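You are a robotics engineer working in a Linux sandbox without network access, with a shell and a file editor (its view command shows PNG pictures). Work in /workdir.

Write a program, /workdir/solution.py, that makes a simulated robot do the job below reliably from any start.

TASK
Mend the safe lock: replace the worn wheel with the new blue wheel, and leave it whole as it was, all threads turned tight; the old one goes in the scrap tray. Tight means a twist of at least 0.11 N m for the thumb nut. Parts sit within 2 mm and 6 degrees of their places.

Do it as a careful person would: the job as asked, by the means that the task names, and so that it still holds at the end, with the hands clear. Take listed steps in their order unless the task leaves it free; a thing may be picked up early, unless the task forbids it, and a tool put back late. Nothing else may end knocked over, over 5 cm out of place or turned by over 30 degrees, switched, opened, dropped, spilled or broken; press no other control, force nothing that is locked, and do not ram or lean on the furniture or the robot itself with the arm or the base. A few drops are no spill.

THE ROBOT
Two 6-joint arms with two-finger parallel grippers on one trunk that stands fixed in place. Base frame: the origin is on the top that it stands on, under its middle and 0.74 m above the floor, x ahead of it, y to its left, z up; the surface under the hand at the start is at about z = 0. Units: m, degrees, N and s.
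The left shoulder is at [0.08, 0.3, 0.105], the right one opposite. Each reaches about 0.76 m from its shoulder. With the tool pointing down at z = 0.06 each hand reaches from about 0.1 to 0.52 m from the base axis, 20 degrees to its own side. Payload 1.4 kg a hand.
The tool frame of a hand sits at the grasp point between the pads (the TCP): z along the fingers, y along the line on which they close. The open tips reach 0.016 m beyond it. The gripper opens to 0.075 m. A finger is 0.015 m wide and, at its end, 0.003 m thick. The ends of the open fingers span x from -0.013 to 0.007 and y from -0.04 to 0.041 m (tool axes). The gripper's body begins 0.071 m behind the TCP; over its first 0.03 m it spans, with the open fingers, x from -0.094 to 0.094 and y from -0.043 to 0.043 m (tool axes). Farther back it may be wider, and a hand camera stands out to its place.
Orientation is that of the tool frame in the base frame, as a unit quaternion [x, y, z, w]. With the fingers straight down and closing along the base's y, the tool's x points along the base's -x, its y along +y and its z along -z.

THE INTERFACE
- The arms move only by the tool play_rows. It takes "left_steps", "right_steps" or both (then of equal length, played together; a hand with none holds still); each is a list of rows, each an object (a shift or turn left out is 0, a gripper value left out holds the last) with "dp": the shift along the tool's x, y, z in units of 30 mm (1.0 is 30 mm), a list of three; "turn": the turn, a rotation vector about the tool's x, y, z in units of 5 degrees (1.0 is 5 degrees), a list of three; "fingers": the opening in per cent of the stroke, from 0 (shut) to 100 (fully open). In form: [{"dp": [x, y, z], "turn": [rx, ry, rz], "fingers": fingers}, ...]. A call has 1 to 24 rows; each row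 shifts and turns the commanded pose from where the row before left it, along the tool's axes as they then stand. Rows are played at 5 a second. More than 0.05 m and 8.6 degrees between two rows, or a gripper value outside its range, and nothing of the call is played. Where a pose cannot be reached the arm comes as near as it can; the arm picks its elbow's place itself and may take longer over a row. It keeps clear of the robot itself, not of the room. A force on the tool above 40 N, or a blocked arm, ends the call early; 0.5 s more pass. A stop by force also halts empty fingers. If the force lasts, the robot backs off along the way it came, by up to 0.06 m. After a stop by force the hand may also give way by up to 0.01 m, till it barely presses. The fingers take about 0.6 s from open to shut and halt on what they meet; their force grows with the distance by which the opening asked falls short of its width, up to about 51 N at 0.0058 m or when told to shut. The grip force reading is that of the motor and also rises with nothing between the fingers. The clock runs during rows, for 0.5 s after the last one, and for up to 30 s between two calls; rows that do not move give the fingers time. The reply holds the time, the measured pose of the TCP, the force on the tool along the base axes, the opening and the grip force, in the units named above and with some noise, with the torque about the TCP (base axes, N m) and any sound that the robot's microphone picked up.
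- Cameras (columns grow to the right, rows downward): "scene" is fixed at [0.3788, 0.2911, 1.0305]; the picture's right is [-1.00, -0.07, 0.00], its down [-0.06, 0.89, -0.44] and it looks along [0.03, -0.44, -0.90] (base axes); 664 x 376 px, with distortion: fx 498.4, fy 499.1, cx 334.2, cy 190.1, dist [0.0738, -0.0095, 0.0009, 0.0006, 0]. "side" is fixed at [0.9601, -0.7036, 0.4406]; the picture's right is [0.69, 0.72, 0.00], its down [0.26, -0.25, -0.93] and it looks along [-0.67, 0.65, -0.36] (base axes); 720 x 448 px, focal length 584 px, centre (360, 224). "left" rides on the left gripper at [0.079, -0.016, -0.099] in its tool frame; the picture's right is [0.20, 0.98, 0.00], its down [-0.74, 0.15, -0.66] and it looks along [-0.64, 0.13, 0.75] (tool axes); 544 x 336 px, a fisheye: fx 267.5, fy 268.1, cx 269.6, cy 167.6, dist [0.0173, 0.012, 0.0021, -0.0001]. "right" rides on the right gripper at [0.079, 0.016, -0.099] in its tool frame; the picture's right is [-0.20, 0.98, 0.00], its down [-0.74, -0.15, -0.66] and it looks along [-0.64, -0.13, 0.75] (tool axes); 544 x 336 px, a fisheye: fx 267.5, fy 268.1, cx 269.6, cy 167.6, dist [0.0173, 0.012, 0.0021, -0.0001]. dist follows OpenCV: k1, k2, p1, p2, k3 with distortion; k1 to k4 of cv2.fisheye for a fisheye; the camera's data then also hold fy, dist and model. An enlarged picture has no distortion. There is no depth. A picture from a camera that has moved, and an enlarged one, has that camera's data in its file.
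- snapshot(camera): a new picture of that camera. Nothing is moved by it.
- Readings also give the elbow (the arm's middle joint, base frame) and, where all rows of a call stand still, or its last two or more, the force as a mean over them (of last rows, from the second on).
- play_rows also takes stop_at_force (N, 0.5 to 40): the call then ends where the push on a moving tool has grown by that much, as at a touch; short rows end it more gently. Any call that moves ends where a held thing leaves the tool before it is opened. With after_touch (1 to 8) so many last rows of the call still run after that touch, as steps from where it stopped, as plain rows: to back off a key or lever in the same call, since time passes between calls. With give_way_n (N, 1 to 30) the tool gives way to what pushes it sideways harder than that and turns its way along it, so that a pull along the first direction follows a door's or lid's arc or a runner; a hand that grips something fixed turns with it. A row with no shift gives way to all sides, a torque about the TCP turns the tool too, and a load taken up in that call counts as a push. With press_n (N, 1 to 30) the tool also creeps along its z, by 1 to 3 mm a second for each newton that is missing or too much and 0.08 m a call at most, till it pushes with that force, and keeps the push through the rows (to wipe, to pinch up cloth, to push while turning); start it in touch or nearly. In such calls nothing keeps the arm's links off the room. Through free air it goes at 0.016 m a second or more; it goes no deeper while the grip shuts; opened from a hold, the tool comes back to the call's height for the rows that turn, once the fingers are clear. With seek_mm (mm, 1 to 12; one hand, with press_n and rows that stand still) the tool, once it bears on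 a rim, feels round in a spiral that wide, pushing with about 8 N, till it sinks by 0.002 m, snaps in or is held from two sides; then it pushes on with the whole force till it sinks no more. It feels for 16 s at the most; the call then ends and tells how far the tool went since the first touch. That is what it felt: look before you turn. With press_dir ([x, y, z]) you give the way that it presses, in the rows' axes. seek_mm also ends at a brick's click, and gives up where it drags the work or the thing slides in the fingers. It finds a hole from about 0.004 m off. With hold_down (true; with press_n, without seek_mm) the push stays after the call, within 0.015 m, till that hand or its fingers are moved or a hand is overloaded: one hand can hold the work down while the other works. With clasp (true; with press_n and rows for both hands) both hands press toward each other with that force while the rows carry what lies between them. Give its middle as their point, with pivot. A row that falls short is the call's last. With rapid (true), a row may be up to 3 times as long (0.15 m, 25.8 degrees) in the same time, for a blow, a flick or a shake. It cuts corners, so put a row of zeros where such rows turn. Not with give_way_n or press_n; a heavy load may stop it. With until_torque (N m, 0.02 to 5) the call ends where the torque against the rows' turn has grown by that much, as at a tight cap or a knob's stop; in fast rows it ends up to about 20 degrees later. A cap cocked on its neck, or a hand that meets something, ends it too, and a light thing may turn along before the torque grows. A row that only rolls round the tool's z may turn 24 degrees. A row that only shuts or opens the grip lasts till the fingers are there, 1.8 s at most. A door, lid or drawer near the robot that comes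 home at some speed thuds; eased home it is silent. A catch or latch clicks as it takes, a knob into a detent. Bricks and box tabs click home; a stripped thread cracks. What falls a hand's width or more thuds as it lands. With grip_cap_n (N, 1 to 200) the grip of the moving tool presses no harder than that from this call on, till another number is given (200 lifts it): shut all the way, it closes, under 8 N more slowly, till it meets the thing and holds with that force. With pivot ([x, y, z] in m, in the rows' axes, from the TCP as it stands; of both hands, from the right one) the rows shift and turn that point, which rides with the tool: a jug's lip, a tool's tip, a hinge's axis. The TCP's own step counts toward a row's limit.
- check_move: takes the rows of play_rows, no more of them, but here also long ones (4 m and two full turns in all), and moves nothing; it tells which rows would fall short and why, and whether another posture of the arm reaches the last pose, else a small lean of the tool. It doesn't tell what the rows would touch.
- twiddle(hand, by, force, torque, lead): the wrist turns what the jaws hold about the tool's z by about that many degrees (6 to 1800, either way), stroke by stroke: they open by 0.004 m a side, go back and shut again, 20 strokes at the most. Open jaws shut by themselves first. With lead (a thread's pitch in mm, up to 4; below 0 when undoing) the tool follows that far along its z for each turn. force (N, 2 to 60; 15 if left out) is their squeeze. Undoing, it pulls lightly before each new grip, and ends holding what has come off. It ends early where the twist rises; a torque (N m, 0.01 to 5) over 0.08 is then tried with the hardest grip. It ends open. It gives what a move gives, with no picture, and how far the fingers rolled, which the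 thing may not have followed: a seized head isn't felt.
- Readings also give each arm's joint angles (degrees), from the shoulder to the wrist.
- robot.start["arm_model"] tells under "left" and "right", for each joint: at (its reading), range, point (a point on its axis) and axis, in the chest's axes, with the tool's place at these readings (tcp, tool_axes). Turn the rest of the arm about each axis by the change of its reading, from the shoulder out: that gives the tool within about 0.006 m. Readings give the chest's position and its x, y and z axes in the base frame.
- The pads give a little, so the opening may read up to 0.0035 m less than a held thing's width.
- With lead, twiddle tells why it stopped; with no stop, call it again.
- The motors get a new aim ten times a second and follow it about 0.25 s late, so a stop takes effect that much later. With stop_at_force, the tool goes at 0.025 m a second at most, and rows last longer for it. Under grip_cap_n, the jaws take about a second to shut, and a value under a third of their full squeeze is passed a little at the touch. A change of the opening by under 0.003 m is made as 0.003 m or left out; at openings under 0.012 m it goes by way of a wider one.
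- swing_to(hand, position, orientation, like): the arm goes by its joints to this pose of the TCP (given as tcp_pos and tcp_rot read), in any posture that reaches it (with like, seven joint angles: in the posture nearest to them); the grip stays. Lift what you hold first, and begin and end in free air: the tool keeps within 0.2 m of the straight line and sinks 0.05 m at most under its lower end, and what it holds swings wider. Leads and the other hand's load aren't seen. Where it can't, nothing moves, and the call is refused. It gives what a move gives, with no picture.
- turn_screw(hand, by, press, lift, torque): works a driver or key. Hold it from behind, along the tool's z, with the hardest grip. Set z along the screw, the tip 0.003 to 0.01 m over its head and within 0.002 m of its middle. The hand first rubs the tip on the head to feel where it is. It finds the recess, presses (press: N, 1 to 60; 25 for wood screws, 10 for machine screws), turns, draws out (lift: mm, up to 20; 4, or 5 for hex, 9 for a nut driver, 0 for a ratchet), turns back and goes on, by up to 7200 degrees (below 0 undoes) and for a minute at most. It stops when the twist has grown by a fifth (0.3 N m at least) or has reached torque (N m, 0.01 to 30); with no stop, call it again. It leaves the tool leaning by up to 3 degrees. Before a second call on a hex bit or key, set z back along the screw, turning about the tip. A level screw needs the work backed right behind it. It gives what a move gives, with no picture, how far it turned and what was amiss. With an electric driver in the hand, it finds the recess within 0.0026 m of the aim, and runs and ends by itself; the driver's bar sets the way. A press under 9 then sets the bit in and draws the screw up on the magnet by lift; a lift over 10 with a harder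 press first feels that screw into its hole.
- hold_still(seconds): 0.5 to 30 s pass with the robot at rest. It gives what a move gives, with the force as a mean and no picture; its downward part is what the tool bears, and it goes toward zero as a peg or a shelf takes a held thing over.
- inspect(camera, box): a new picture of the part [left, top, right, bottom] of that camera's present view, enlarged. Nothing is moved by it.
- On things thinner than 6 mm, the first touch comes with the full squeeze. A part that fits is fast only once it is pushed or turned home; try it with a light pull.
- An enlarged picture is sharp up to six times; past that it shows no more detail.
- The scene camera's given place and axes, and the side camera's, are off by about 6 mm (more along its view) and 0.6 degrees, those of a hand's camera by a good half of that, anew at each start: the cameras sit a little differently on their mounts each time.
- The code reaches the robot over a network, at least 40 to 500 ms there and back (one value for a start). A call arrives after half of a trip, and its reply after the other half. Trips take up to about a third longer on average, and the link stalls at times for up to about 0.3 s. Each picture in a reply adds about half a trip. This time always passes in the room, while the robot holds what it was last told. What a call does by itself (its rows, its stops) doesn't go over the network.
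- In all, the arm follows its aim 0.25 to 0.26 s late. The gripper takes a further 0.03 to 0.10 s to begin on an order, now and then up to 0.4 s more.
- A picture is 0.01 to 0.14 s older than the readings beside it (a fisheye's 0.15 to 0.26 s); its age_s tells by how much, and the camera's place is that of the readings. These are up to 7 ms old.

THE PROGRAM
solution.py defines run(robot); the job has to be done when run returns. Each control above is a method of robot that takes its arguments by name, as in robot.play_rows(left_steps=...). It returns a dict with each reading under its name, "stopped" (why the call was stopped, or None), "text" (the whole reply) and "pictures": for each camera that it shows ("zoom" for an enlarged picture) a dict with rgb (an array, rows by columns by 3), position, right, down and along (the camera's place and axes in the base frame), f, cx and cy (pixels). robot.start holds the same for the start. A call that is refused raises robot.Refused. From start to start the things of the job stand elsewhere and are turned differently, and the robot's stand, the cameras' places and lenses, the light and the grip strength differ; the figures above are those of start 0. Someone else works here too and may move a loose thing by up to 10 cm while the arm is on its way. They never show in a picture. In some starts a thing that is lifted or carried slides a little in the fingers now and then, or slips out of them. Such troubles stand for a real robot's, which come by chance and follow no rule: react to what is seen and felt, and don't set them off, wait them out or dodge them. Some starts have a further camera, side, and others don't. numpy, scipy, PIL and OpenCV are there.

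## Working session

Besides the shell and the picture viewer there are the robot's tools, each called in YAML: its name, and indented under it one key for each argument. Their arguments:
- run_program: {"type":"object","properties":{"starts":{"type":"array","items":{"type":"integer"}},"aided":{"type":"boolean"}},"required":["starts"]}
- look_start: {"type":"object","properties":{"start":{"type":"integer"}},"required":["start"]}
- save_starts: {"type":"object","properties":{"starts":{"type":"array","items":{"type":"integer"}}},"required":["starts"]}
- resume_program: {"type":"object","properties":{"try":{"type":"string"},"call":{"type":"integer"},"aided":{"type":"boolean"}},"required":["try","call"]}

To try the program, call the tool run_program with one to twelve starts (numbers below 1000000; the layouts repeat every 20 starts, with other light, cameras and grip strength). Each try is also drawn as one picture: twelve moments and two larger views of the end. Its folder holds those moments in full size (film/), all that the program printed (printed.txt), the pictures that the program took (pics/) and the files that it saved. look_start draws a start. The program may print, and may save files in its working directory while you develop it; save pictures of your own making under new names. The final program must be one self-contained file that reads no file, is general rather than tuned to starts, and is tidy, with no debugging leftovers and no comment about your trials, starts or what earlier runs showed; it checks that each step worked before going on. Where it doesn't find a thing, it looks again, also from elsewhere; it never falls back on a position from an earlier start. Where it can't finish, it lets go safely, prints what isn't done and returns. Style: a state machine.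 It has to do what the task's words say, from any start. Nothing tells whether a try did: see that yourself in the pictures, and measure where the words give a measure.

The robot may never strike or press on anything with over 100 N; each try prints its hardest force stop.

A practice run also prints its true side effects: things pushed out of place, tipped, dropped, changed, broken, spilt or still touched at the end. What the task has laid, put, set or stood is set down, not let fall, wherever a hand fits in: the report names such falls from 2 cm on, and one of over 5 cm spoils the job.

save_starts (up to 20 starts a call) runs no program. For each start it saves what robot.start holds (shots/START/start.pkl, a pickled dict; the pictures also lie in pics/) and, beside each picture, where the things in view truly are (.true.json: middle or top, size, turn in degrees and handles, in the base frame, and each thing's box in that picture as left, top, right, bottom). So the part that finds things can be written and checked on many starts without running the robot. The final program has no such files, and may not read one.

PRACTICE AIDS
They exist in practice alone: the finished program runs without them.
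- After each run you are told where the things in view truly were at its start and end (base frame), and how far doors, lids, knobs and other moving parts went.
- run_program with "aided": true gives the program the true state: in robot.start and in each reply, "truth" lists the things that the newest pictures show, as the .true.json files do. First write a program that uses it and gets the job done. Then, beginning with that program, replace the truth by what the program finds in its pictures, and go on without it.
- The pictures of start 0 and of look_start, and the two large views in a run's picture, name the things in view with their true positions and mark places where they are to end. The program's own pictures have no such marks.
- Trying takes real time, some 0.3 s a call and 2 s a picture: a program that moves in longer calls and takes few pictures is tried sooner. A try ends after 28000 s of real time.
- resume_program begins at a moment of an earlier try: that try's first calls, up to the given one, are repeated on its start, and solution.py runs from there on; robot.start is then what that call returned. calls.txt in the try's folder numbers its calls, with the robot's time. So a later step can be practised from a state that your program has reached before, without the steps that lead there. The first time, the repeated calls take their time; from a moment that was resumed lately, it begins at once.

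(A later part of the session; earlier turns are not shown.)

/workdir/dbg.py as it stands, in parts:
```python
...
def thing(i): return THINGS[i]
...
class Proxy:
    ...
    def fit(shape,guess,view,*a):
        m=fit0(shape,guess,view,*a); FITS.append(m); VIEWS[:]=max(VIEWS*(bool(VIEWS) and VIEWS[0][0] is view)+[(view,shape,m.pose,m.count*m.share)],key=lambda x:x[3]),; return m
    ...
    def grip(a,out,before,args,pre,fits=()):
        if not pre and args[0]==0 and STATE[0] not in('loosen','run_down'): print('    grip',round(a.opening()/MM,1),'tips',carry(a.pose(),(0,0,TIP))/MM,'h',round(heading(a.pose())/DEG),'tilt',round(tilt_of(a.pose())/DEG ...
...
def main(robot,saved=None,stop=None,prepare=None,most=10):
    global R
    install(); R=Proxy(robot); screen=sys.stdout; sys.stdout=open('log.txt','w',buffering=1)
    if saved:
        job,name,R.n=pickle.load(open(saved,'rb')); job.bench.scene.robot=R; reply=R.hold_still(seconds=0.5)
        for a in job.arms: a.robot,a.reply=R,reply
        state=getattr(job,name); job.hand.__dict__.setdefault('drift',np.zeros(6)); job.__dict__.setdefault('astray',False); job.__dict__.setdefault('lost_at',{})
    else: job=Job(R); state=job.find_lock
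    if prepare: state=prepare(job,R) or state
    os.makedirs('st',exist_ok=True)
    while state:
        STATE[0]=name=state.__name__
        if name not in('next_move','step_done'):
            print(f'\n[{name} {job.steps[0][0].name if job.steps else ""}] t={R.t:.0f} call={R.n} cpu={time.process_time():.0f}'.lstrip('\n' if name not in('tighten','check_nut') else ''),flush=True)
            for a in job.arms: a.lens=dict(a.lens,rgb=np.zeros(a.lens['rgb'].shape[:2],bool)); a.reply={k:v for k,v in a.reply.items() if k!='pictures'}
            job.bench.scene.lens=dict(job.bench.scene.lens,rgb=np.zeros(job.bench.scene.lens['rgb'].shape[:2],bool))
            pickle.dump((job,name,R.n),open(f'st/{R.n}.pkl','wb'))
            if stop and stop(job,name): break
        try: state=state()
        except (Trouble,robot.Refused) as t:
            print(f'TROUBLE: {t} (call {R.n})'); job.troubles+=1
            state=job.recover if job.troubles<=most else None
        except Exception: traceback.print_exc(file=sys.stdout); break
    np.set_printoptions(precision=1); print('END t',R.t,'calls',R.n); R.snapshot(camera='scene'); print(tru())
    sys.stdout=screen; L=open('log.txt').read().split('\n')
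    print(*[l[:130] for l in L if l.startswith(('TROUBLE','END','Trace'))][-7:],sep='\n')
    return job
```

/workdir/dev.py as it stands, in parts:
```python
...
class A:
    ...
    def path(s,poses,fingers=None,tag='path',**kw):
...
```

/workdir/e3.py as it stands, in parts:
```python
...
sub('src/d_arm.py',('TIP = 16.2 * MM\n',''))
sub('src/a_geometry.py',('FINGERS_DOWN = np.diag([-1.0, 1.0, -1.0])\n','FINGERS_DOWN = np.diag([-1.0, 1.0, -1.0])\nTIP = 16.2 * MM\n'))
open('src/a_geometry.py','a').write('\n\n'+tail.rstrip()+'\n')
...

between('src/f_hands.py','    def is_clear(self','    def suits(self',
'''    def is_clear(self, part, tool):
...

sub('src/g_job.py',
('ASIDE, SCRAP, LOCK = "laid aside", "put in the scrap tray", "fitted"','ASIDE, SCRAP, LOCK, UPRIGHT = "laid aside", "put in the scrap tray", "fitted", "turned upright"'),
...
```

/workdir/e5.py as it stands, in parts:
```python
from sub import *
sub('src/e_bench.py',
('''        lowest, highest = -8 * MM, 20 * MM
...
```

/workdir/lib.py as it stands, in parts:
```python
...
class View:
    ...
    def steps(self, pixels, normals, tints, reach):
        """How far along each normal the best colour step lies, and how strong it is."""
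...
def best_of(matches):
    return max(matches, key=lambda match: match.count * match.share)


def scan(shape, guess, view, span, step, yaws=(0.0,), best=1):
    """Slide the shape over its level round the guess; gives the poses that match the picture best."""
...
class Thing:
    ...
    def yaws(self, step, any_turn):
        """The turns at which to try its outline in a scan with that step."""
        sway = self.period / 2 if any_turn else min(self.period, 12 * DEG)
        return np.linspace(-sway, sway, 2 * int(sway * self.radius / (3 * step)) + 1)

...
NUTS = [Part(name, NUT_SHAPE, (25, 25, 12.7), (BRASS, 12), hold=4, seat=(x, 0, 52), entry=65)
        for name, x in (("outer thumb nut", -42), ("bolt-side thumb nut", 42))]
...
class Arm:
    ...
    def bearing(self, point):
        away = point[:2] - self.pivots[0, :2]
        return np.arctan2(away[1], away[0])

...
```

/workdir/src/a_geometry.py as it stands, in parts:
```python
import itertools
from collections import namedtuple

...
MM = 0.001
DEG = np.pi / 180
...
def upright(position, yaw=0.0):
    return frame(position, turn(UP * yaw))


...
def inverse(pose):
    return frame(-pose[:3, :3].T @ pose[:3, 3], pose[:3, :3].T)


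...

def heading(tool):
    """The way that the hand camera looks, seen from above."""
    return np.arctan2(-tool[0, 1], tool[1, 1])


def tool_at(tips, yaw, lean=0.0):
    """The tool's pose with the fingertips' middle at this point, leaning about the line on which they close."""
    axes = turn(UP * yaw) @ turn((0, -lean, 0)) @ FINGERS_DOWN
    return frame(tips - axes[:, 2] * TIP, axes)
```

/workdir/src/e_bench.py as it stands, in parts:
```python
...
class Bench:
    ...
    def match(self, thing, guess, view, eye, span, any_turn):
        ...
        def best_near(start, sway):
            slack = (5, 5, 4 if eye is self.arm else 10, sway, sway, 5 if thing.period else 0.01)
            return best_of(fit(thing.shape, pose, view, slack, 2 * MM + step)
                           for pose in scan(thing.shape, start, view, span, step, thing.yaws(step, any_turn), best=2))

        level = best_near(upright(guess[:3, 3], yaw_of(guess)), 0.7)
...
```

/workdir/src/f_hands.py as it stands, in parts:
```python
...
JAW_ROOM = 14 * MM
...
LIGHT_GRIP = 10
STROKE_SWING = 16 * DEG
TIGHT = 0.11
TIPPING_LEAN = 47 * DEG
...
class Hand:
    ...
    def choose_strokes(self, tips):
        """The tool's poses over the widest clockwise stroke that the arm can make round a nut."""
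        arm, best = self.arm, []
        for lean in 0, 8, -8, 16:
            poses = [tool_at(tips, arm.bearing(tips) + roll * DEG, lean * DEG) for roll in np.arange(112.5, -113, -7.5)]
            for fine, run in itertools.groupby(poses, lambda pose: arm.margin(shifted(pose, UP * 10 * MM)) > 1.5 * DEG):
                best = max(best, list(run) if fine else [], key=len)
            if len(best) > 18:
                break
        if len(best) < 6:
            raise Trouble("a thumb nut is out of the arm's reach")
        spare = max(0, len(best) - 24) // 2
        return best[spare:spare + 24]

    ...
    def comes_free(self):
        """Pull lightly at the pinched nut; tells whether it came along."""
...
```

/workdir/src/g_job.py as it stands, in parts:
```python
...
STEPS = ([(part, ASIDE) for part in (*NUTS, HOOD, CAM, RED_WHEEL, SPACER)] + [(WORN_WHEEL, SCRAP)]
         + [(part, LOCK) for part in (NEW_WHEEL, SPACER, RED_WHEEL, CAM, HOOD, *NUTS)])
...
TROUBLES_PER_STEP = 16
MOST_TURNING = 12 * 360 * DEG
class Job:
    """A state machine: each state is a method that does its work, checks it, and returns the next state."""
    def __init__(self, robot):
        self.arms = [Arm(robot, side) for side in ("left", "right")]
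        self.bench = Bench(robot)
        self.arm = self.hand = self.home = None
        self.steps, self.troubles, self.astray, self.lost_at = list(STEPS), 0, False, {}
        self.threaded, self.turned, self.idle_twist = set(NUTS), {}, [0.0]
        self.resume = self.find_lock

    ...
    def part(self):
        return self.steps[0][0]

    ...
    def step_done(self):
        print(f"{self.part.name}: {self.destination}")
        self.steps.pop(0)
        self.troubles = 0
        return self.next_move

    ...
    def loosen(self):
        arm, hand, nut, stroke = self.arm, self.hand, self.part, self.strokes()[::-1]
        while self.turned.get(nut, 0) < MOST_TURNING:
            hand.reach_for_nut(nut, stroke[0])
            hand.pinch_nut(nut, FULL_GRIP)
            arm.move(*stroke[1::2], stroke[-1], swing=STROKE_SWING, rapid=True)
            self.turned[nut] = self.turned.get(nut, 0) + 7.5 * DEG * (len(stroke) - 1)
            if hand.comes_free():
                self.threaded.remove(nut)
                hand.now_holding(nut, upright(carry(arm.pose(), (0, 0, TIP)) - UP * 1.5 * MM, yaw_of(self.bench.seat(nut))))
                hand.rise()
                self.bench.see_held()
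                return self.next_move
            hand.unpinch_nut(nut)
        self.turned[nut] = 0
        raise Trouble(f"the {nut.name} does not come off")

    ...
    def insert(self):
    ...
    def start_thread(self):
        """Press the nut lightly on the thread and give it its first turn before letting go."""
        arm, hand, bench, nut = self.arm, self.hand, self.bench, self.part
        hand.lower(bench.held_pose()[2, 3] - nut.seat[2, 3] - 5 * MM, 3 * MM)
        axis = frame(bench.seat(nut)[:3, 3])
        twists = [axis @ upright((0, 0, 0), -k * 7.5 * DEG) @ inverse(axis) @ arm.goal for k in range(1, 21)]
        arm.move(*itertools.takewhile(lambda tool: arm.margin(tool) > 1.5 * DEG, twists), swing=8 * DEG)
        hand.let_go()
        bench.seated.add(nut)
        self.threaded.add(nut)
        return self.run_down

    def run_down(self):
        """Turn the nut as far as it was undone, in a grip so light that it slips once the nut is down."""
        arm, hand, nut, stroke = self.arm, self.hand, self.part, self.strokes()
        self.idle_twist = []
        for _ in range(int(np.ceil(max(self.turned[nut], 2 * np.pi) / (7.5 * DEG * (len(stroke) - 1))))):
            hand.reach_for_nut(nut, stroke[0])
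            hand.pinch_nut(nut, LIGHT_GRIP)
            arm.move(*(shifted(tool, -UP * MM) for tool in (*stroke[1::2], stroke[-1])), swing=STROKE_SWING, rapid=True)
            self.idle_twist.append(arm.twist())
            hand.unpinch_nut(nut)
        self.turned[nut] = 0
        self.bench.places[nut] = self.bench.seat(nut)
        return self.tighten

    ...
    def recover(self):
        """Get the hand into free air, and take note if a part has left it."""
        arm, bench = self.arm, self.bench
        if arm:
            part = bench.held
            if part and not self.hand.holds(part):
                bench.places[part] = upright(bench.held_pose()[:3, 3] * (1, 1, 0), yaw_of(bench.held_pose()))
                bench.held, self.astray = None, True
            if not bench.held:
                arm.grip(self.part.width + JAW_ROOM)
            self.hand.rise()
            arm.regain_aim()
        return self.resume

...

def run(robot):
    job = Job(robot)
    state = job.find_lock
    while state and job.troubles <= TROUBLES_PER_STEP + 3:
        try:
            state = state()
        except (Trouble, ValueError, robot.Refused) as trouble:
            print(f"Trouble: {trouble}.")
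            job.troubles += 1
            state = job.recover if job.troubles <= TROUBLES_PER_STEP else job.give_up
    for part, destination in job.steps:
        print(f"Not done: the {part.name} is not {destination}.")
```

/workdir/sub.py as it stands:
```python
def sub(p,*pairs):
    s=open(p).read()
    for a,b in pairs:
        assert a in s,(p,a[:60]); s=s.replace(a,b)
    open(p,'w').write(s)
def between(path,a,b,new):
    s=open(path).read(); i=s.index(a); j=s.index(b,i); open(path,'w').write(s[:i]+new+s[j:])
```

```bash
cd /workdir && cat src/d_arm.py && cat st.py lg.sh
```

```text
# ---------------------------------------------------------------- the arm

FULL_OPENING = 75 * MM
TURNING_JOINTS = [0, 1, 3, 4, 5, 6]
RUN_UP = np.array([0.45, -0.8, -1.0, 1.2, 1.0, 1.0]) * DEG
HAND_CORNERS = np.array([(x, y, z) for x in (-94, 94) for y, z in ((-43, -71), (43, -71), (-90, -220), (90, -220))])
HAND_BODY = Shape(Wedge(HAND_CORNERS))


def finger_bodies(opening, sweep=0.0):
    """The room that the fingers take up, also while they open further by sweep."""
    sections = (16.2, -5.5, 2.6), (-11, -40, 7.5), (-52, -95, 25)
    return Shape(*(Wedge([(x, side * (opening / 2 / MM + y), z) for z, back, thick in pair
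                          for x in (7, back) for y in (0, thick + sweep / 2 / MM)])
                   for side in (-1, 1) for pair in (sections[:2], sections[1:])))


def finger_outlines(opening):
    lines = (((4.5, 0, 16.24), (-3.5, 0, 16.24), (0, 1, 0), 12), ((-6.7, 0, 14.3), (-21.9, 0.11, -2.84), (0, 1, 0), 24),
             ((6.37, 3.26, 13), (6.37, 6.66, -7), (0, -1, 0), 30), ((6.4, 1.2, 16), (6.4, 2, 16), (0, 0, -1), 4))
    out = np.array([0, opening / 2 / MM, 0])
    return Shape(*(Line((out + start) * mirror, (out + end) * mirror, np.multiply(inward, mirror), count, opposite(LIT))
                   for mirror in ((1, 1, 1), (1, -1, 1)) for start, end, inward, count in lines))


def row_between(start, goal):
    step = inverse(start) @ goal
    return {"dp": (step[:3, 3] / 0.03).tolist(), "turn": (turn_vector(step) / (5 * DEG)).tolist()}


def box_round(points, camera, lens):
    """The part of a camera's present view that holds these points."""
    local = carry(inverse(camera), points)
    radius = length(local[:, :2])[:, None] + 1e-9
    if lens.get("model") == "fisheye":
        angle = np.arctan2(radius, local[:, 2:])
        spread = angle * (1 + lens["dist"][0] * angle ** 2 + lens["dist"][1] * angle ** 4)
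    else:
        spread = radius / np.maximum(local[:, 2:], 0.01)
        spread *= 1 + lens.get("dist", [0])[0] * np.minimum(spread, 1) ** 2
    pixels = local[:, :2] / radius * spread * lens["f"] + (lens["cx"], lens["cy"])
    size = np.array(lens["rgb"].shape[1::-1])
    low, high = np.clip(pixels.min(0), 0, size), np.clip(pixels.max(0), 0, size)
    half = np.maximum(high - low, size / 4) / 2
    middle = np.clip((low + high) / 2, half, size - half)
    return [int(edge) for edge in np.r_[middle - half, middle + half]]


class SceneCamera:
    def __init__(self, robot):
        self.robot, self.lens = robot, robot.start["pictures"]["scene"]

    def look(self, points):
        """An enlarged picture of these points, and the camera's pose."""
        box = box_round(points, camera_pose(self.lens), self.lens)
        picture = self.robot.inspect(camera="scene", box=box)["pictures"]["zoom"]
        return picture, camera_pose(picture)


class Arm:
    """One arm with its hand camera. Poses are true ones: what the pictures have taught is applied to the readings."""

    def __init__(self, robot, side):
        self.robot, self.side, self.reply = robot, side, robot.start
        model, chest = robot.start["arm_model"][side], np.array(robot.start["chest position"])
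        self.rest = np.array(model["at"])[TURNING_JOINTS] * DEG
        self.limits = np.array(model["range"])[TURNING_JOINTS] * DEG + np.array([1, -1]) * DEG
        self.pivots = np.array(model["point"])[TURNING_JOINTS] + chest
        self.axes = unit(np.array(model["axis"])[TURNING_JOINTS])
        self.tool = frame(model["tcp"] + chest, Rotation.from_matrix(np.array(model["tool_axes"]).T).as_matrix())
        self.lens = robot.start["pictures"][side]
        self.read_mount = self.mount = inverse(self.reading()) @ camera_pose(self.lens)
        self.offsets, self.residue = np.zeros(9), np.zeros(6)
        self.doubt = np.diag(np.r_[np.array([0.8, 0.8, 0.8, 2.5, 2.5, 2]) * DEG, np.array([15, 15, 4]) * MM] ** 2)
        self.drag, self.droop = np.array([0.25, 0.45, 0.4, 0.55, 0.6, 0.45]) * DEG, np.zeros(6)
        self.lose_aim()

    # -- readings and kinematics

    def reading(self):
        return frame(self.reply[self.side + "_tcp_pos"], Rotation.from_quat(self.reply[self.side + "_tcp_rot"]).as_matrix())

    def angles(self):
        return np.array(self.reply[self.side + "_joint angles"])[TURNING_JOINTS] * DEG

    def opening(self):
        return self.reply[self.side + "_gripper_width"]

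    def twist(self):
        return self.reply[self.side + "_moment"][2]

    def chain(self, angles):
        """The tool's pose as it would be read at these joint angles, and how each joint moves it."""
        pose, pivots, axes = np.eye(4), [], []
        for pivot, axis, swing in zip(self.pivots, self.axes, turn(self.axes * (angles - self.rest)[:, None])):
            pivots.append(carry(pose, pivot))
            axes.append(pose[:3, :3] @ axis)
            pose = pose @ frame(pivot - swing @ pivot, swing)
        pose = pose @ self.tool
        return pose, np.c_[np.cross(axes, pose[:3, 3] - np.array(pivots)), axes].T

    def error_basis(self, angles):
        return np.c_[self.chain(angles)[1], np.eye(6)[:, :3]]

    def corrected(self, reading, angles):
        return nudged(reading, self.error_basis(angles) @ self.offsets + self.residue)

    def pose(self):
        return self.corrected(self.reading(), self.angles())

    def learn(self, believed, true):
        """Take in that the tool, believed to be at one pose, was seen to be at another."""
        basis = self.error_basis(self.angles())
        surprise = difference(true, believed) + self.residue
        noise = np.diag(np.repeat([1.0 * MM, 0.25 * DEG], 3) ** 2)
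        gain = self.doubt @ basis.T @ np.linalg.inv(basis @ self.doubt @ basis.T + noise)
        self.offsets = self.offsets + gain @ surprise
        self.doubt = self.doubt - gain @ basis @ self.doubt
        self.residue = surprise - basis @ gain @ surprise
        self.goal = self.corrected(self.chain(self.posture)[0], self.posture)

    def reach(self, points):
        return length(points[..., :2] - self.pivots[0, :2])

    def bearing(self, point):
        away = point[:2] - self.pivots[0, :2]
        return np.arctan2(away[1], away[0])

    def roll(self, pose):
        return wrapped(heading(pose) - self.bearing(pose[:3, 3]))

    def solve(self, goal, seed=None):
        """Joint angles that bring the tool to the goal; out of reach, the tool leans before it falls short."""
        if seed is None:
            seed = np.array([self.bearing(goal[:3, 3]), 25 * DEG, 80 * DEG, 75 * DEG, 90 * DEG, self.roll(goal)])
            seed[[0, 5]] *= np.sign(self.axes[[0, 5], 2])
        angles, weights = np.clip(seed, *self.limits.T), np.repeat([1, 0.02], 3)
        for _ in range(60):
            pose, slopes = self.chain(angles)
            miss = difference(goal, nudged(pose, np.c_[slopes, np.eye(6)[:, :3]] @ self.offsets + self.residue))
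            free = np.ones(6, bool)
            for _ in range(2):
                weighted = slopes * weights[:, None] * free
                step = np.linalg.solve(weighted.T @ weighted + 1e-6 * np.eye(6), weighted.T @ (miss * weights))
                free &= abs(np.clip(angles + step, *self.limits.T) - angles) > 1e-9
            angles = np.clip(angles + step * min(1, 0.25 / (abs(step).max() + 1e-9)), *self.limits.T)
            if abs(step).max() < 1e-4:
                break
        return angles, miss

    def margin(self, goal):
        """The least room, as an angle, that any joint has left at the goal; below 0 if it is out of reach."""
        angles, miss = self.solve(goal)
        short = length(miss[:3]) / 0.05 + length(miss[3:])
        return -short if short > 0.1 * DEG else abs(angles[:, None] - self.limits).min()

    def fouls_robot(self, goal):
        """Whether the robot's own body is in the way of the goal, or nearly so."""
        nearer = shifted(goal, -unit(goal[:3, 3] * (1, 1, 0)) * 6 * MM)
        aims = [self.aim] + [self.chain(self.solve(pose)[0])[0] for pose in (shifted(goal, UP * 0.06), nearer)]
        answer = self.robot.check_move(**{self.side + "_steps": list(map(row_between, aims, aims[1:]))})
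        return "body" in answer["text"]

    # -- motion

    def play(self, aims, opening=None, **options):
        """Command the tool through these poses, one a row."""
        for first in range(0, len(aims), 24):
            rows = []
            for aim in aims[first:first + 24]:
                rows.append(row_between(self.aim, aim))
                if opening is not None:
                    rows[-1]["fingers"] = float(np.clip(opening / FULL_OPENING * 100, 0, 100))
                self.aim = aim
            self.reply = self.robot.play_rows(**{self.side + "_steps": rows}, **options)
            if self.reply["stopped"]:
                self.lose_aim()
                raise Trouble(f"the arm was stopped: {self.reply['stopped']}")

    def lose_aim(self):
        """After a call that left the command somewhere unknown, go on from where the tool is."""
        self.aim, self.goal, self.aim_known = self.reading(), self.pose(), False
        self.posture, self.running = self.angles(), np.zeros(6)

    def regain_aim(self):
        """In free air, set the command outright to where the tool is."""
        self.lose_aim()
        try:
            self.reply = self.robot.swing_to(hand=self.side, position=self.aim[:3, 3].tolist(),
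                                             orientation=Rotation.from_matrix(self.aim[:3, :3]).as_quat().tolist(),
                                             like=self.reply[self.side + "_joint angles"])
            self.aim_known = True
        except self.robot.Refused:
            pass

    def route(self, start, goal, stride, swing):
        """Poses along an arc round the shoulder; the tool turns the way round that the wrist can go."""
        sweep = wrapped(self.bearing(goal[:3, 3]) - self.bearing(start[:3, 3]))
        spin = self.roll(goal) - self.roll(start) + sweep
        lean = turn_vector(turn(-UP * spin) @ goal[:3, :3] @ start[:3, :3].T)
        first, last = start[:3, 3] - self.pivots[0], turn(-UP * sweep) @ (goal[:3, 3] - self.pivots[0])
        count = int(max(length(goal[:3, 3] - start[:3, 3]) / stride, np.hypot(spin, length(lean)) / swing)) + 1
        return [frame(self.pivots[0] + turn(UP * sweep * share) @ (first + (last - first) * share),
                      turn(UP * spin * share) @ turn(lean * share) @ start[:3, :3])
                for share in np.arange(1, count + 1) / count]

    def follow(self, postures, **options):
        """Run through joint postures, leading each joint by what its friction holds it back."""
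        aims = [self.aim]
        for angles in postures:
            self.running = np.clip(self.running + (angles - self.posture) / (0.15 * DEG), -1, 1)
            self.posture = angles
            led = self.chain(np.clip(angles + self.running * self.drag + self.droop, *self.limits.T))[0]
            last, step = aims[-1], difference(led, aims[-1])
            size = max(length(step[:3]) / (48 * MM), length(step[3:]) / (8.5 * DEG))
            count = int(size / (3 if options.get("rapid") else 1)) + 1
            aims += [nudged(last, step * (k + 1) / count) for k in range(count)]
        self.play(aims[1:], **options)

    def move(self, *goals, stride=25 * MM, swing=6.5 * DEG, **options):
        """Go through the goals, by this much of a shift and a turn in a row."""
        postures = [self.posture]
        for goal in goals:
            for pose in self.route(self.goal, goal, stride, swing):
                postures.append(self.solve(pose, postures[-1])[0])
            self.goal = goal
        self.follow(postures[1:], **options)

    def shift(self, vector, stride=4 * MM, **options):
        self.move(shifted(self.goal, vector), stride=stride, **options)

    def relax(self):
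        """Take the push off whatever the tool touches."""
        self.goal = self.pose()
        self.posture, self.running = self.solve(self.goal, self.posture)[0], np.zeros(6)
        self.follow([self.posture])

    def grip(self, opening, **options):
        self.play([self.aim], opening, **options)

    def joint_miss(self):
        """How far each joint is short of the posture that it was sent to."""
        wanted, slopes = self.chain(self.posture)
        return np.linalg.lstsq(slopes, difference(wanted, self.reading()), rcond=1e-2)[0]

    def ease_to(self, goal, run_up=RUN_UP):
        """Come down on the goal with every joint running one way, so that its friction acts alike each time."""
        if not self.aim_known:
            self.regain_aim()
        angles, self.goal = self.solve(goal, self.posture)[0], goal
        self.follow([angles + run_up * share for share in (1, 1, 0.66, 0.33, 0, 0)])

    def find_friction(self):
        """Approach the present pose from two sides to learn how far the joints trail and droop."""
        goal, misses = self.goal, []
        for way in (-1, 1) * 2:
            self.ease_to(goal, 1.6 * way * RUN_UP)
            misses.append(self.joint_miss())
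        trail = (misses[0] + misses[2] - misses[1] - misses[3]) / 4 * np.sign(RUN_UP)
        self.drag = np.clip(self.drag + trail, 0.1 * DEG, 1.5 * DEG)
        self.droop = np.clip(self.droop + np.mean(misses, 0), -2 * DEG, 2 * DEG)

    def settle(self, goal, across=0.8 * MM, along=1.0 * MM, tries=6):
        """Ease to the goal, in free air, till the readings show the tool there; tells whether it came near."""
        for attempt in range(tries):
            self.ease_to(goal)
            lag = self.joint_miss()
            if abs(lag).max() > 2.5 * DEG:
                self.lose_aim()
            else:
                self.droop = np.clip(self.droop + 0.4 * lag, -2 * DEG, 2 * DEG)
            miss = difference(self.pose(), goal) / (1 + 0.15 * attempt)
            if length(miss[:2]) < across and abs(miss[2]) < along:
                break
        return length(miss[:3]) < 3 * MM

    # -- sight

    def look(self, points):
        """An enlarged picture of these points from the hand camera, and that camera's pose."""
        box = box_round(points, self.pose() @ self.mount, self.lens)
        picture = self.robot.inspect(camera=self.side, box=box)["pictures"]["zoom"]
        return picture, self.corrected(camera_pose(picture) @ inverse(self.read_mount), self.angles()) @ self.mount

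    def find_mount(self):
        """How the camera sits on the hand, going by the open fingertips, and what share of their outline was seen."""
        self.reply = self.robot.hold_still(seconds=0.5)
        corners = [(x, y * 52 * MM, z) for x, z in ((10 * MM, 25 * MM), (-15 * MM, -5 * MM)) for y in (-1, 1)]
        box = box_round(np.array(corners), self.mount, self.lens)
        picture = self.robot.inspect(camera=self.side, box=box)["pictures"]["zoom"]
        self.read_mount = inverse(self.reading()) @ camera_pose(picture)
        view, tips = View(picture, self.read_mount), finger_outlines(self.opening())
        guess = scan(tips, np.eye(4), view, 14 * MM, 0.8 * MM)[0]
        match = fit(tips, guess, view, (4, 4, 4, 0.15, 0.15, 0.15), 2.5 * MM)
        return inverse(match.pose) @ self.read_mount, match.share
"""per-run statistics from the logs"""
import sys,glob,re,numpy as np
hold={'outer':4,'bolt-':4,'hood':20,'drive':2.2,'red w':1.5,'space':.5,'worn ':1.5,'blue ':1.5}
for pat in sys.argv[1:]:
  for f in sorted(glob.glob(f'runs/{pat}*/log.txt')):
    L=open(f).read().split('\n'); deep=[]; pecks=[]; low=[]; state=''; tight=[]
    for l in L:
        if l.startswith('['):
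            state=l[1:l.index(']')]
            if state.startswith('insert'): pecks.append(0)
        m=re.match(r'\s+see (.{4,9}?) Arm True ([\d.]+)/(\d+).*?\[([^\]]*)\]',l)
        if m:
            z=float(m[4].split()[2]); name=m[1][:5]
            if float(m[2])<.72: low.append(f'{name}:{m[2]}')
        m=re.match(r'\s+(lock|held) ([\d.]+)/(\d+)',l)
        if m and float(m[2])<.72: low.append(f'{m[1]}:{m[2]}/{m[3]}')
        m=re.match(r'\s+grip ([\d.]+) tips \[([^\]]*)\]',l)
        if m and state.startswith('pick'): deep.append(round(float(m[2].split()[2])-z-hold.get(name,0)))
        if 'lower drift' in l: pecks[-1]+=1
        m=re.search(r'turned with ([\d.]+)',l)
        if m: tight.append(m[1])
    print(f.split('/')[1],'high',''.join(f'{d:2d}' for d in deep),'| pecks',*pecks,'| tight',*tight,'| low',*low[:7],len(low))
#!/bin/bash
# lg.sh RUNDIRPATTERN 'from-regex' [n] : compact log
grep -v '^$' runs/$1*/log.txt | sed 's/ <.*> #/ #/; s/  */ /g; s/\[ /[/g; s/ \]/]/g' | awk "/$2/{p=1} p" | cut -c1-${4:-150} | head -${3:-60}
```

```bash
cd /workdir && cat src/b_vision.py
```

```text
# ---------------------------------------------------------------- shapes

# How a material differs from its surroundings, as weights on relative red, green and blue.
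GREEN = (-2.6, 2.0, 0.6)
BRASS = (1.3, 0.3, -1.4)
GOLD = (1.0, 0.6, -1.0)
BLUE = (-1.2, 0.0, 1.2)
RED = (1.6, -1.6, 0.0)
BRIGHT = (0.2, 0.2, 0.5)
DARK = (-0.2, -0.7, 0.0)
LIT = (0.4, 0.4, 0.0)
ANY = (0.0, 0.0, 0.0)


class Prism:
    """An upright convex body, or with no height a flat mark, and the edges that it shows."""

    def __init__(self, outline, normals, heights, tint, crease=None, foot=True):
        self.outline, self.normals = outline, normals
        self.low, self.high = heights
        self.tint, self.crease, self.foot = tint, crease, foot
        every = max(1, len(outline) // 24)
        sides = np.unique(np.c_[normals, (normals * outline).sum(1)][::every].round(6), axis=0)
        lids = [[0, 0, 1, self.high], [0, 0, -1, -self.low]]
        self.walls = np.r_[np.insert(sides, 2, 0, axis=1), lids] if self.high > self.low else None

    def edges(self, eye):
        facing = ((eye[:2] - self.outline) * self.normals).sum(1) > 0
        normals = np.c_[self.normals, np.zeros(len(facing))]
        tangents = np.cross(UP, normals)
        found = []
        for level, up in (self.high, 1), (self.low, -1):
            rim = np.c_[self.outline, np.full(len(facing), level)]
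            if self.high == self.low:
                return [(rim, tangents, -normals, self.tint)]
            if (eye[2] - level) * up > 0:
                found += [(rim[side], tangents[side], -normals[side], tint)
                          for side, tint in ((~facing, self.tint), (facing, self.crease))]
            elif self.foot or up > 0:
                found.append((rim[facing], tangents[facing], -up * UP, self.tint))
        levels = np.arange(self.low + 1.2 * MM, self.high - 0.8 * MM, 2 * MM)
        for i in np.flatnonzero(facing != np.roll(facing, 1)):
            pair = self.normals[[i - 1, i]]
            corner = np.linalg.solve(pair, (pair * self.outline[[i - 1, i]]).sum(1))
            found.append((np.c_[np.tile(corner, (len(levels), 1)), levels], UP,
                          -normals[i] - normals[i - 1], self.tint))
        return found


def disc(x, y, radius, heights, tint, **options):
    """A cylinder; all measures in mm."""
    angles = np.linspace(0, 2 * np.pi, 24 * int(np.clip(radius / 4, 1, 3)), endpoint=False)
    normals = np.c_[np.cos(angles), np.sin(angles)]
    return Prism((normals * radius + (x, y)) * MM, normals, np.multiply(heights, MM), tint, **options)


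def block(x, y, half, heights, tint, rounding=0, **options):
    """A box with the given half length and half width; all measures in mm."""
    outline, normals = [], []
    for nx, ny in (1, 0), (0, 1), (-1, 0), (0, -1):
        reach = half[abs(nx)] - max(2, rounding)
        for along in np.linspace(-reach, reach, int(reach / 1.5) + 2):
            outline.append((x + nx * half[0] - ny * along, y + ny * half[1] + nx * along))
            normals.append((nx, ny))
        centre = np.subtract(outline[-1], (nx * rounding, ny * rounding))
        for angle in np.arctan2(ny, nx) + np.arange(15, 90 if rounding else 0, 15) * DEG:
            normals.append((np.cos(angle), np.sin(angle)))
            outline.append(centre + np.multiply(normals[-1], rounding))
    return Prism(np.array(outline) * MM, np.array(normals, float), np.multiply(heights, MM), tint, **options)


class Wedge:
    """A convex body given by its corners; it only blocks the sight."""

    def __init__(self, corners):
        self.walls = np.unique(ConvexHull(np.multiply(corners, MM)).equations.round(6), axis=0) * (1, 1, 1, -1)

    def edges(self, eye):
        return []


class Line:
    """A straight edge that shows from where the camera sits; measures in mm."""

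    walls = None

    def __init__(self, start, end, inward, count, tint):
        self.row = np.linspace(start, end, count) * MM, unit(np.subtract(end, start)), np.array(inward), tint

    def edges(self, eye):
        return [self.row]


def opposite(tint):
    return tuple(-weight for weight in tint)


def strength(change, tints):
    """How well a relative change of colour agrees with a tint."""
    return np.where(tints.any(-1), (change * tints).sum(-1), 0.7 * length(change))


def hidden(points, eye, walls, margin):
    """Which of the points lie behind the convex body with these walls; it never hides what lies on it."""
    gap = walls[:, 3] + np.where(walls[:, 2] > 0.99, -abs(margin), margin) - points @ walls[:, :3].T
    rate = (eye - points) @ walls[:, :3].T
    hit = gap / np.where(abs(rate) < 1e-9, 1e-9, rate)
    enter = np.where(rate <= -1e-9, hit, 0).max(1)
    leave = np.where(rate > -1e-9, hit, 1).min(1)
    return np.maximum(enter, 0) < leave


class Shape:
    """Prisms, each with its place in the shape's own frame."""

    def __init__(self, *prisms):
        self.pieces = [(np.eye(4), prism) for prism in prisms]

    def joined(self, *placed):
        """This shape together with others, each given with its place."""
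        whole = Shape()
        whole.pieces = self.pieces + [(place @ at, prism) for other, place in placed for at, prism in other.pieces]
        return whole

    def rims(self):
        """Points round the ends of its bodies."""
        return np.vstack([carry(at, np.insert(prism.outline, 2, level, axis=1))
                          for at, prism in self.pieces for level in (prism.low, prism.high)])

    def hides(self, points, eye, margin):
        covered = np.zeros(len(points), bool)
        for at, prism in self.pieces:
            if prism.walls is not None:
                back = inverse(at)
                covered |= hidden(carry(back, points), carry(back, eye), prism.walls, margin)
        return covered

    def gap(self, points):
        """About how near the nearest of the points comes; below 0 if it is inside."""
        gaps = [(carry(inverse(at), points) @ prism.walls[:, :3].T - prism.walls[:, 3]).max(1).min()
                for at, prism in self.pieces if prism.walls is not None]
        return min(gaps)

    def edges(self, eye):
        rows = []
        for at, prism in self.pieces:
            for points, tangents, inward, tint in prism.edges(carry(inverse(at), eye)):
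                if tint and len(points):
                    columns = carry(at, points), tangents @ at[:3, :3].T, inward @ at[:3, :3].T, tint
                    rows.append(np.hstack([np.broadcast_to(column, points.shape) for column in columns]))
        rows = np.vstack(rows)
        return rows[~self.hides(rows[:, :3], eye, -0.25 * MM)]


# ---------------------------------------------------------------- pictures

Match = namedtuple("Match", "pose share count")


class View:
    """An undistorted picture, where it was taken from, and what blocks its sight."""

    def __init__(self, picture, pose, blockers=()):
        self.image = picture["rgb"].astype(np.float32)
        self.f = picture["f"]
        self.centre = np.array([picture["cx"], picture["cy"]]) - 0.5
        self.size = np.array(self.image.shape[1::-1])
        self.pose, self.blockers = pose, blockers

    def project(self, points):
        local = carry(inverse(self.pose), points)
        return local[..., :2] / np.maximum(local[..., 2:], 1e-3) * self.f + self.centre

    def inside(self, pixels, border=3):
        return ((pixels > border) & (pixels < self.size - 1 - border)).all(-1)

    def blocked(self, points, margin=1.2 * MM):
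        covered = np.zeros(len(points), bool)
        for shape, pose in self.blockers:
            back = inverse(pose)
            covered |= shape.hides(carry(back, points), carry(back, self.pose[:3, 3]), margin)
        return covered

    def pixels_per_metre(self, pose):
        return self.f / max(carry(inverse(self.pose), pose[:3, 3])[2], 0.05)

    def sample(self, pixels):
        pixels = pixels.astype(np.float32)
        return cv2.remap(self.image, pixels[..., 0], pixels[..., 1], cv2.INTER_LINEAR, borderMode=cv2.BORDER_REPLICATE)

    def outline(self, shape, pose, clipped=True):
        """The shape's edges in sight: points, their pixels, normals into the shape, and tints."""
        rows = shape.edges(carry(inverse(pose), self.pose[:3, 3]))
        points = carry(pose, rows[:, :3])
        pixels = self.project(points)
        along, inward = (self.project(points + 1e-4 * rows[:, k:k + 3] @ pose[:3, :3].T) - pixels for k in (3, 6))
        normals = unit(along)[:, ::-1] * (1, -1)
        normals *= np.where((normals * inward).sum(1) < 0, -1, 1)[:, None]
        keep = self.inside(pixels) & ~self.blocked(points) if clipped else slice(None)
        return rows[keep, :3], pixels[keep], normals[keep], rows[keep, 9:]

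    def steps(self, pixels, normals, tints, reach):
        """How far along each normal the best colour step lies, and how strong it is."""
        offsets = np.arange(-reach - 4, reach + 4.01, 0.5)
        line = pixels[:, None] + offsets[None, :, None] * normals[:, None]
        across = (normals[:, ::-1] * (1, -1))[:, None]
        profile = sum(self.sample(line + k * across) for k in (-1.2, 0, 1.2)) / 3
        taps = np.arange(-3, 3.01, 0.5)
        kernel = taps * np.exp(-taps ** 2 / 2)
        windows = np.lib.stride_tricks.sliding_window_view(profile, len(taps), axis=1)
        change = windows @ (kernel / kernel[taps > 0].sum())
        offsets = offsets[6:-6]
        tinted = strength(change / (windows.mean(-1) + 8), tints[:, None])
        crisp = length(change)
        peak = (crisp[:, 1:-1] >= crisp[:, :-2]) & (crisp[:, 1:-1] > crisp[:, 2:])
        merit = np.clip(tinted[:, 1:-1], 0, 0.45) * np.exp(-(offsets[1:-1] / reach) ** 2) * peak
        rows, best = np.arange(len(pixels)), merit.argmax(1) + 1
        before, at, after = (crisp[rows, best + k] for k in (-1, 0, 1))
        fine = 0.25 * (before - after) / np.minimum(before - 2 * at + after, -1e-6)
        return offsets[best] + np.clip(fine, -0.25, 0.25), tinted[rows, best] * (merit.max(1) > 0)

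    def hits(self, shape, pose):
        """For each of the shape's edge points in sight, whether the picture has an edge there."""
        _, pixels, normals, tints = self.outline(shape, pose)
        if not len(pixels):
            return np.zeros(0, bool)
        miss, clearness = self.steps(pixels, normals, tints, 3)
        return (abs(miss) < 2) & (clearness > 0.1)


def camera_pose(picture):
    axes = np.array([picture[name] for name in ("right", "down", "along")], float).T
    return frame(picture["position"], Rotation.from_matrix(axes).as_matrix())


def fit(shape, guess, view, slack, reach=4 * MM):
    """Move the shape till its edges lie on the picture's edges.

    slack holds how far the guess may be off along and about its own axes, in mm and degrees.
    """
    trust = np.diag(1 / (np.array(slack) * np.repeat([MM, DEG], 3)) ** 2)
    pose, moves = guess, [nudged(np.eye(4), step) for step in np.eye(6) * 1e-5]
    for narrowing in 1, 1, 0.6, 0.35, 0.2, 0.1, 0.1:
        points, pixels, normals, tints = view.outline(shape, pose)
        if not len(points):
            return Match(guess, 0.0, 0)
        scale = view.pixels_per_metre(pose)
        span = max(2.0, round(reach * narrowing * scale))
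        miss, clearness = view.steps(pixels, normals, tints, span)
        slope = np.stack([((view.project(carry(pose @ move, points)) - pixels) * normals).sum(1)
                          for move in moves], 1) / 1e-5
        weight, limit = np.clip((clearness - 0.05) / 0.12, 0, 1), max(0.6, span / 4)
        drift = inverse(guess) @ pose
        drift = np.r_[drift[:3, 3], turn_vector(drift)]
        step = np.zeros(6)
        for softening in 4, 2, 1, 1, 1:
            robust = weight / (1 + ((miss - slope @ step) / (limit * softening)) ** 2) ** 2 / (limit + 0.4) ** 2
            normal = slope.T @ (slope * robust[:, None]) + trust
            step = np.linalg.solve(normal, slope.T @ (robust * miss) - trust @ drift)
        pose = pose @ nudged(np.eye(4), step)
    count = int(((abs(miss - slope @ step) < max(1.3, 0.3 * MM * scale)) & (weight > 0.3)).sum())
    return Match(pose, count / len(miss), count)


def best_of(matches):
    return max(matches, key=lambda match: match.count * match.share)


def scan(shape, guess, view, span, step, yaws=(0.0,), best=1):
    """Slide the shape over its level round the guess; gives the poses that match the picture best."""
    blur = max(1.0, 0.7 * step * view.pixels_per_metre(guess))
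    tones = cv2.GaussianBlur(np.log(view.image + 8), (0, 0), blur)
    gradient = np.stack(np.gradient(tones, axis=(1, 0)), -1) * blur * 2.5
    ticks = np.arange(-span, span + step / 2, step)
    shifts = np.array([(x, y, 0) for x in ticks for y in ticks])
    scores = []
    for yaw in yaws:
        pose = guess @ upright((0, 0, 0), yaw)
        points, _, normals, tints = view.outline(shape, pose, clipped=False)
        chosen = np.unique(np.linspace(0, len(points) - 1, 140).astype(int))
        pixels = view.project(carry(pose, points[chosen])[None] + shifts[:, None])
        column, row = np.moveaxis(np.clip(pixels.round().astype(int), 0, view.size - 1), -1, 0)
        response = strength(np.einsum("gnca,na->gnc", gradient[row, column], normals[chosen]), tints[chosen])
        scores.append((np.clip(response / 0.25, -0.5, 1) * view.inside(pixels)).mean(1))
    scores, poses = np.array(scores), []
    for _ in range(best):
        i, j = np.unravel_index(scores.argmax(), scores.shape)
        poses.append(shifted(guess @ upright((0, 0, 0), yaws[i]), shifts[j]))
        scores[:, length(shifts - shifts[j]) < 4 * step] = -1
    return poses


def level_grid(centre, span, step, height):
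    ticks = np.arange(-span, span + step / 2, step)
    return np.stack(np.broadcast_arrays(centre[0] + ticks[:, None], centre[1] + ticks, height), -1)


def patches(view, tint, radius, centre, span):
    """Places round the centre, on its level, where a patch of this tint and size stands out; the clearest first."""
    points = level_grid(centre, span, radius / 4, centre[2])
    pixels = view.project(points)
    tones = np.log(view.sample(pixels) + 8)
    change = cv2.GaussianBlur(tones, (0, 0), 2.5) - cv2.GaussianBlur(tones, (0, 0), 8)
    score = strength(change, np.array(tint)) * view.inside(pixels)
    peaks = (score == cv2.dilate(score, np.ones((13, 13)))) & (score > 0.02)
    return points[peaks][np.argsort(-score[peaks])]


def notch_turn(view, pose, part):
    """How far the part is turned from the pose, going by the notch in its rim; 0 if that does not stand out."""
    width, depth, angle = part.notch
    floor, across = part.radius - depth, np.array([-3, -1, 1, 3]) * 0.4 * MM
    deep, wide = np.linspace(floor + 0.6 * MM, part.radius - 0.9 * MM, 7), np.linspace(-0.37, 0.37, 7) * width
    rows = [[(r, side * width / 2 + out, part.height) for r in deep] for side in (-1, 1) for out in across]
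    rows += [[(floor + out, y, part.height) for y in wide] for out in across]
    turns = np.arange(-180, 180, 0.5) * DEG
    points = carry(pose, np.einsum("aij,nj->ani", turn(UP * (turns[:, None] + angle)), np.reshape(rows, (-1, 3))))
    tones = np.log(view.sample(view.project(points)) + 8).reshape(len(turns), 3, 4, 7, 3)
    jumps = length(np.diff(tones - 0.6 * tones.mean(-1, keepdims=True), axis=2))
    sides = np.sqrt(np.clip(jumps[:, :, 1] - (jumps[:, :, 0] + jumps[:, :, 2]) / 4, 0, 0.3).mean(2))
    seen = ~view.blocked(points.reshape(-1, 3), 0.5 * MM).reshape(len(turns), -1).any(1)
    scores = sum(np.roll(sides.prod(1) * seen, k) for k in (-1, 0, 1))
    best = turns[scores.argmax()]
    return best * (scores.max() > 2.5 * scores[abs(wrapped(turns - best)) > 30 * DEG].max() + 0.003)
```

```bash
cd /workdir && cp -r src old/src_ctx5 && cat > e4.py <<'EOF'
from sub import *
sub('src/a_geometry.py',
('from collections import namedtuple','from collections import Counter, namedtuple'),
('''1e-12)



def heading''','''1e-12)


def heading'''))
sub('src/e_bench.py',
('''            return best_of(fit(thing.shape, pose, view, slack, 2 * MM + step)
                           for pose in scan(thing.shape, start, view, span, step, thing.yaws(step, any_turn), best=2))
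''','''            poses = scan(thing.shape, start, view, span, step, thing.yaws(step, any_turn), best=2)
            poses += [pose @ upright((0, 0, 0), np.pi) for pose in poses if thing.period > np.pi]
            return best_of(fit(thing.shape, pose, view, slack, 2 * MM + step) for pose in poses)
'''))
sub('src/g_job.py',
('''        self.steps, self.troubles, self.astray, self.lost_at = list(STEPS), 0, False, {}
        self.threaded, self.turned, self.idle_twist = set(NUTS), {}, [0.0]
''','''        self.steps, self.astray, self.lost_at = list(STEPS), False, {}
        self.threaded, self.turned, self.thread, self.idle_twist = set(NUTS), dict.fromkeys(NUTS, 0.0), 0.0, [0.0]
'''),
('''        self.steps.pop(0)
        self.troubles = 0
''','''        self.steps.pop(0)
'''),
('''        while self.turned.get(nut, 0) < MOST_TURNING:''','''        while self.turned[nut] < MOST_TURNING:'''),
('''            self.turned[nut] = self.turned.get(nut, 0) + 7.5 * DEG * (len(stroke) - 1)
            if hand.comes_free():
                self.threaded.remove(nut)
''','''            self.turned[nut] += STROKE_STEP * (len(stroke) - 1)
            if hand.comes_free():
                self.threaded.remove(nut)
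                self.thread = max(self.thread, self.turned[nut])
'''),
('''-k * 7.5 * DEG) @ inverse(axis)''','''-k * STROKE_STEP) @ inverse(axis)'''),
('''        self.threaded.add(nut)
        return self.run_down''','''        self.threaded.add(nut)
        self.turned[nut] = self.thread
        return self.run_down'''),
('''(7.5 * DEG * (len(stroke) - 1))))):''','''(STROKE_STEP * (len(stroke) - 1))))):'''),
('''            if not bench.held:
                arm.grip(self.part.width + JAW_ROOM)
''','''            if self.steps and not bench.held:
                arm.grip(self.part.width + JAW_ROOM)
'''))
between('src/g_job.py','def run(robot):','    for part, destination in job.steps:','''def run(robot):
    job, troubles = Job(robot), Counter()
    state = job.find_lock
    while state and max(troubles.values(), default=0) <= TROUBLES_PER_STEP + 3:
        try:
            state = state()
        except (Trouble, ValueError, robot.Refused) as trouble:
            print(f"Trouble: {trouble}.")
            troubles.update(job.steps[:1] or [None])
            state = job.recover if max(troubles.values()) <= TROUBLES_PER_STEP else job.give_up
''')
sub('src/f_hands.py',
('''STROKE_SWING = 16 * DEG
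''','''STROKE_STEP = 7.5 * DEG
STROKE_SWING = 16 * DEG
'''),
('''            poses = [tool_at(tips, arm.bearing(tips) + roll * DEG, lean * DEG) for roll in np.arange(112.5, -113, -7.5)]''',
'''            poses = [tool_at(tips, arm.bearing(tips) - k * STROKE_STEP, lean * DEG) for k in range(-15, 16)]'''))
sub('dbg.py',
('''print(f'TROUBLE: {t} (call {R.n})'); job.troubles+=1
            state=job.recover if job.troubles<=most else None''','''print(f'TROUBLE: {t} (call {R.n})'); troubles.update(job.steps[:1] or [None])
            state=job.recover if max(troubles.values())<=most else None'''),
('''    os.makedirs('st',exist_ok=True)
''','''    os.makedirs('st',exist_ok=True); troubles=Counter()
'''))
EOF
python3 e4.py && cat sub.py && tail -22 src/g_job.py && ./build.sh && python3 -c "import lib" && cat > solution.py <<'EOF'
import sys; sys.path.insert(0,'/workdir')
import dbg
def run(robot):
    dbg.main(robot)
EOF
df -h /workdir | tail -1; du -sh runs
```

```text
def sub(p,*pairs):
    s=open(p).read()
    for a,b in pairs:
        assert a in s,(p,a[:60]); s=s.replace(a,b)
    open(p,'w').write(s)
def between(path,a,b,new):
    s=open(path).read(); i=s.index(a); j=s.index(b,i); open(path,'w').write(s[:i]+new+s[j:])

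    def give_up(self):
        """Lay down what is held, and take the hand out of the way."""
        if self.arm:
            self.recover()
            if self.bench.held:
                self.hand.set_down(self.hand.choose_spot(self.bench.held))
            self.hand.travel(self.home)


def run(robot):
    job, troubles = Job(robot), Counter()
    state = job.find_lock
    while state and max(troubles.values(), default=0) <= TROUBLES_PER_STEP + 3:
        try:
            state = state()
        except (Trouble, ValueError, robot.Refused) as trouble:
            print(f"Trouble: {trouble}.")
            troubles.update(job.steps[:1] or [None])
            state = job.recover if max(troubles.values()) <= TROUBLES_PER_STEP else job.give_up
    for part, destination in job.steps:
        print(f"Not done: the {part.name} is not {destination}.")
/dev/vda        252G  3.2G   78G   4% /
1.5G	runs
```

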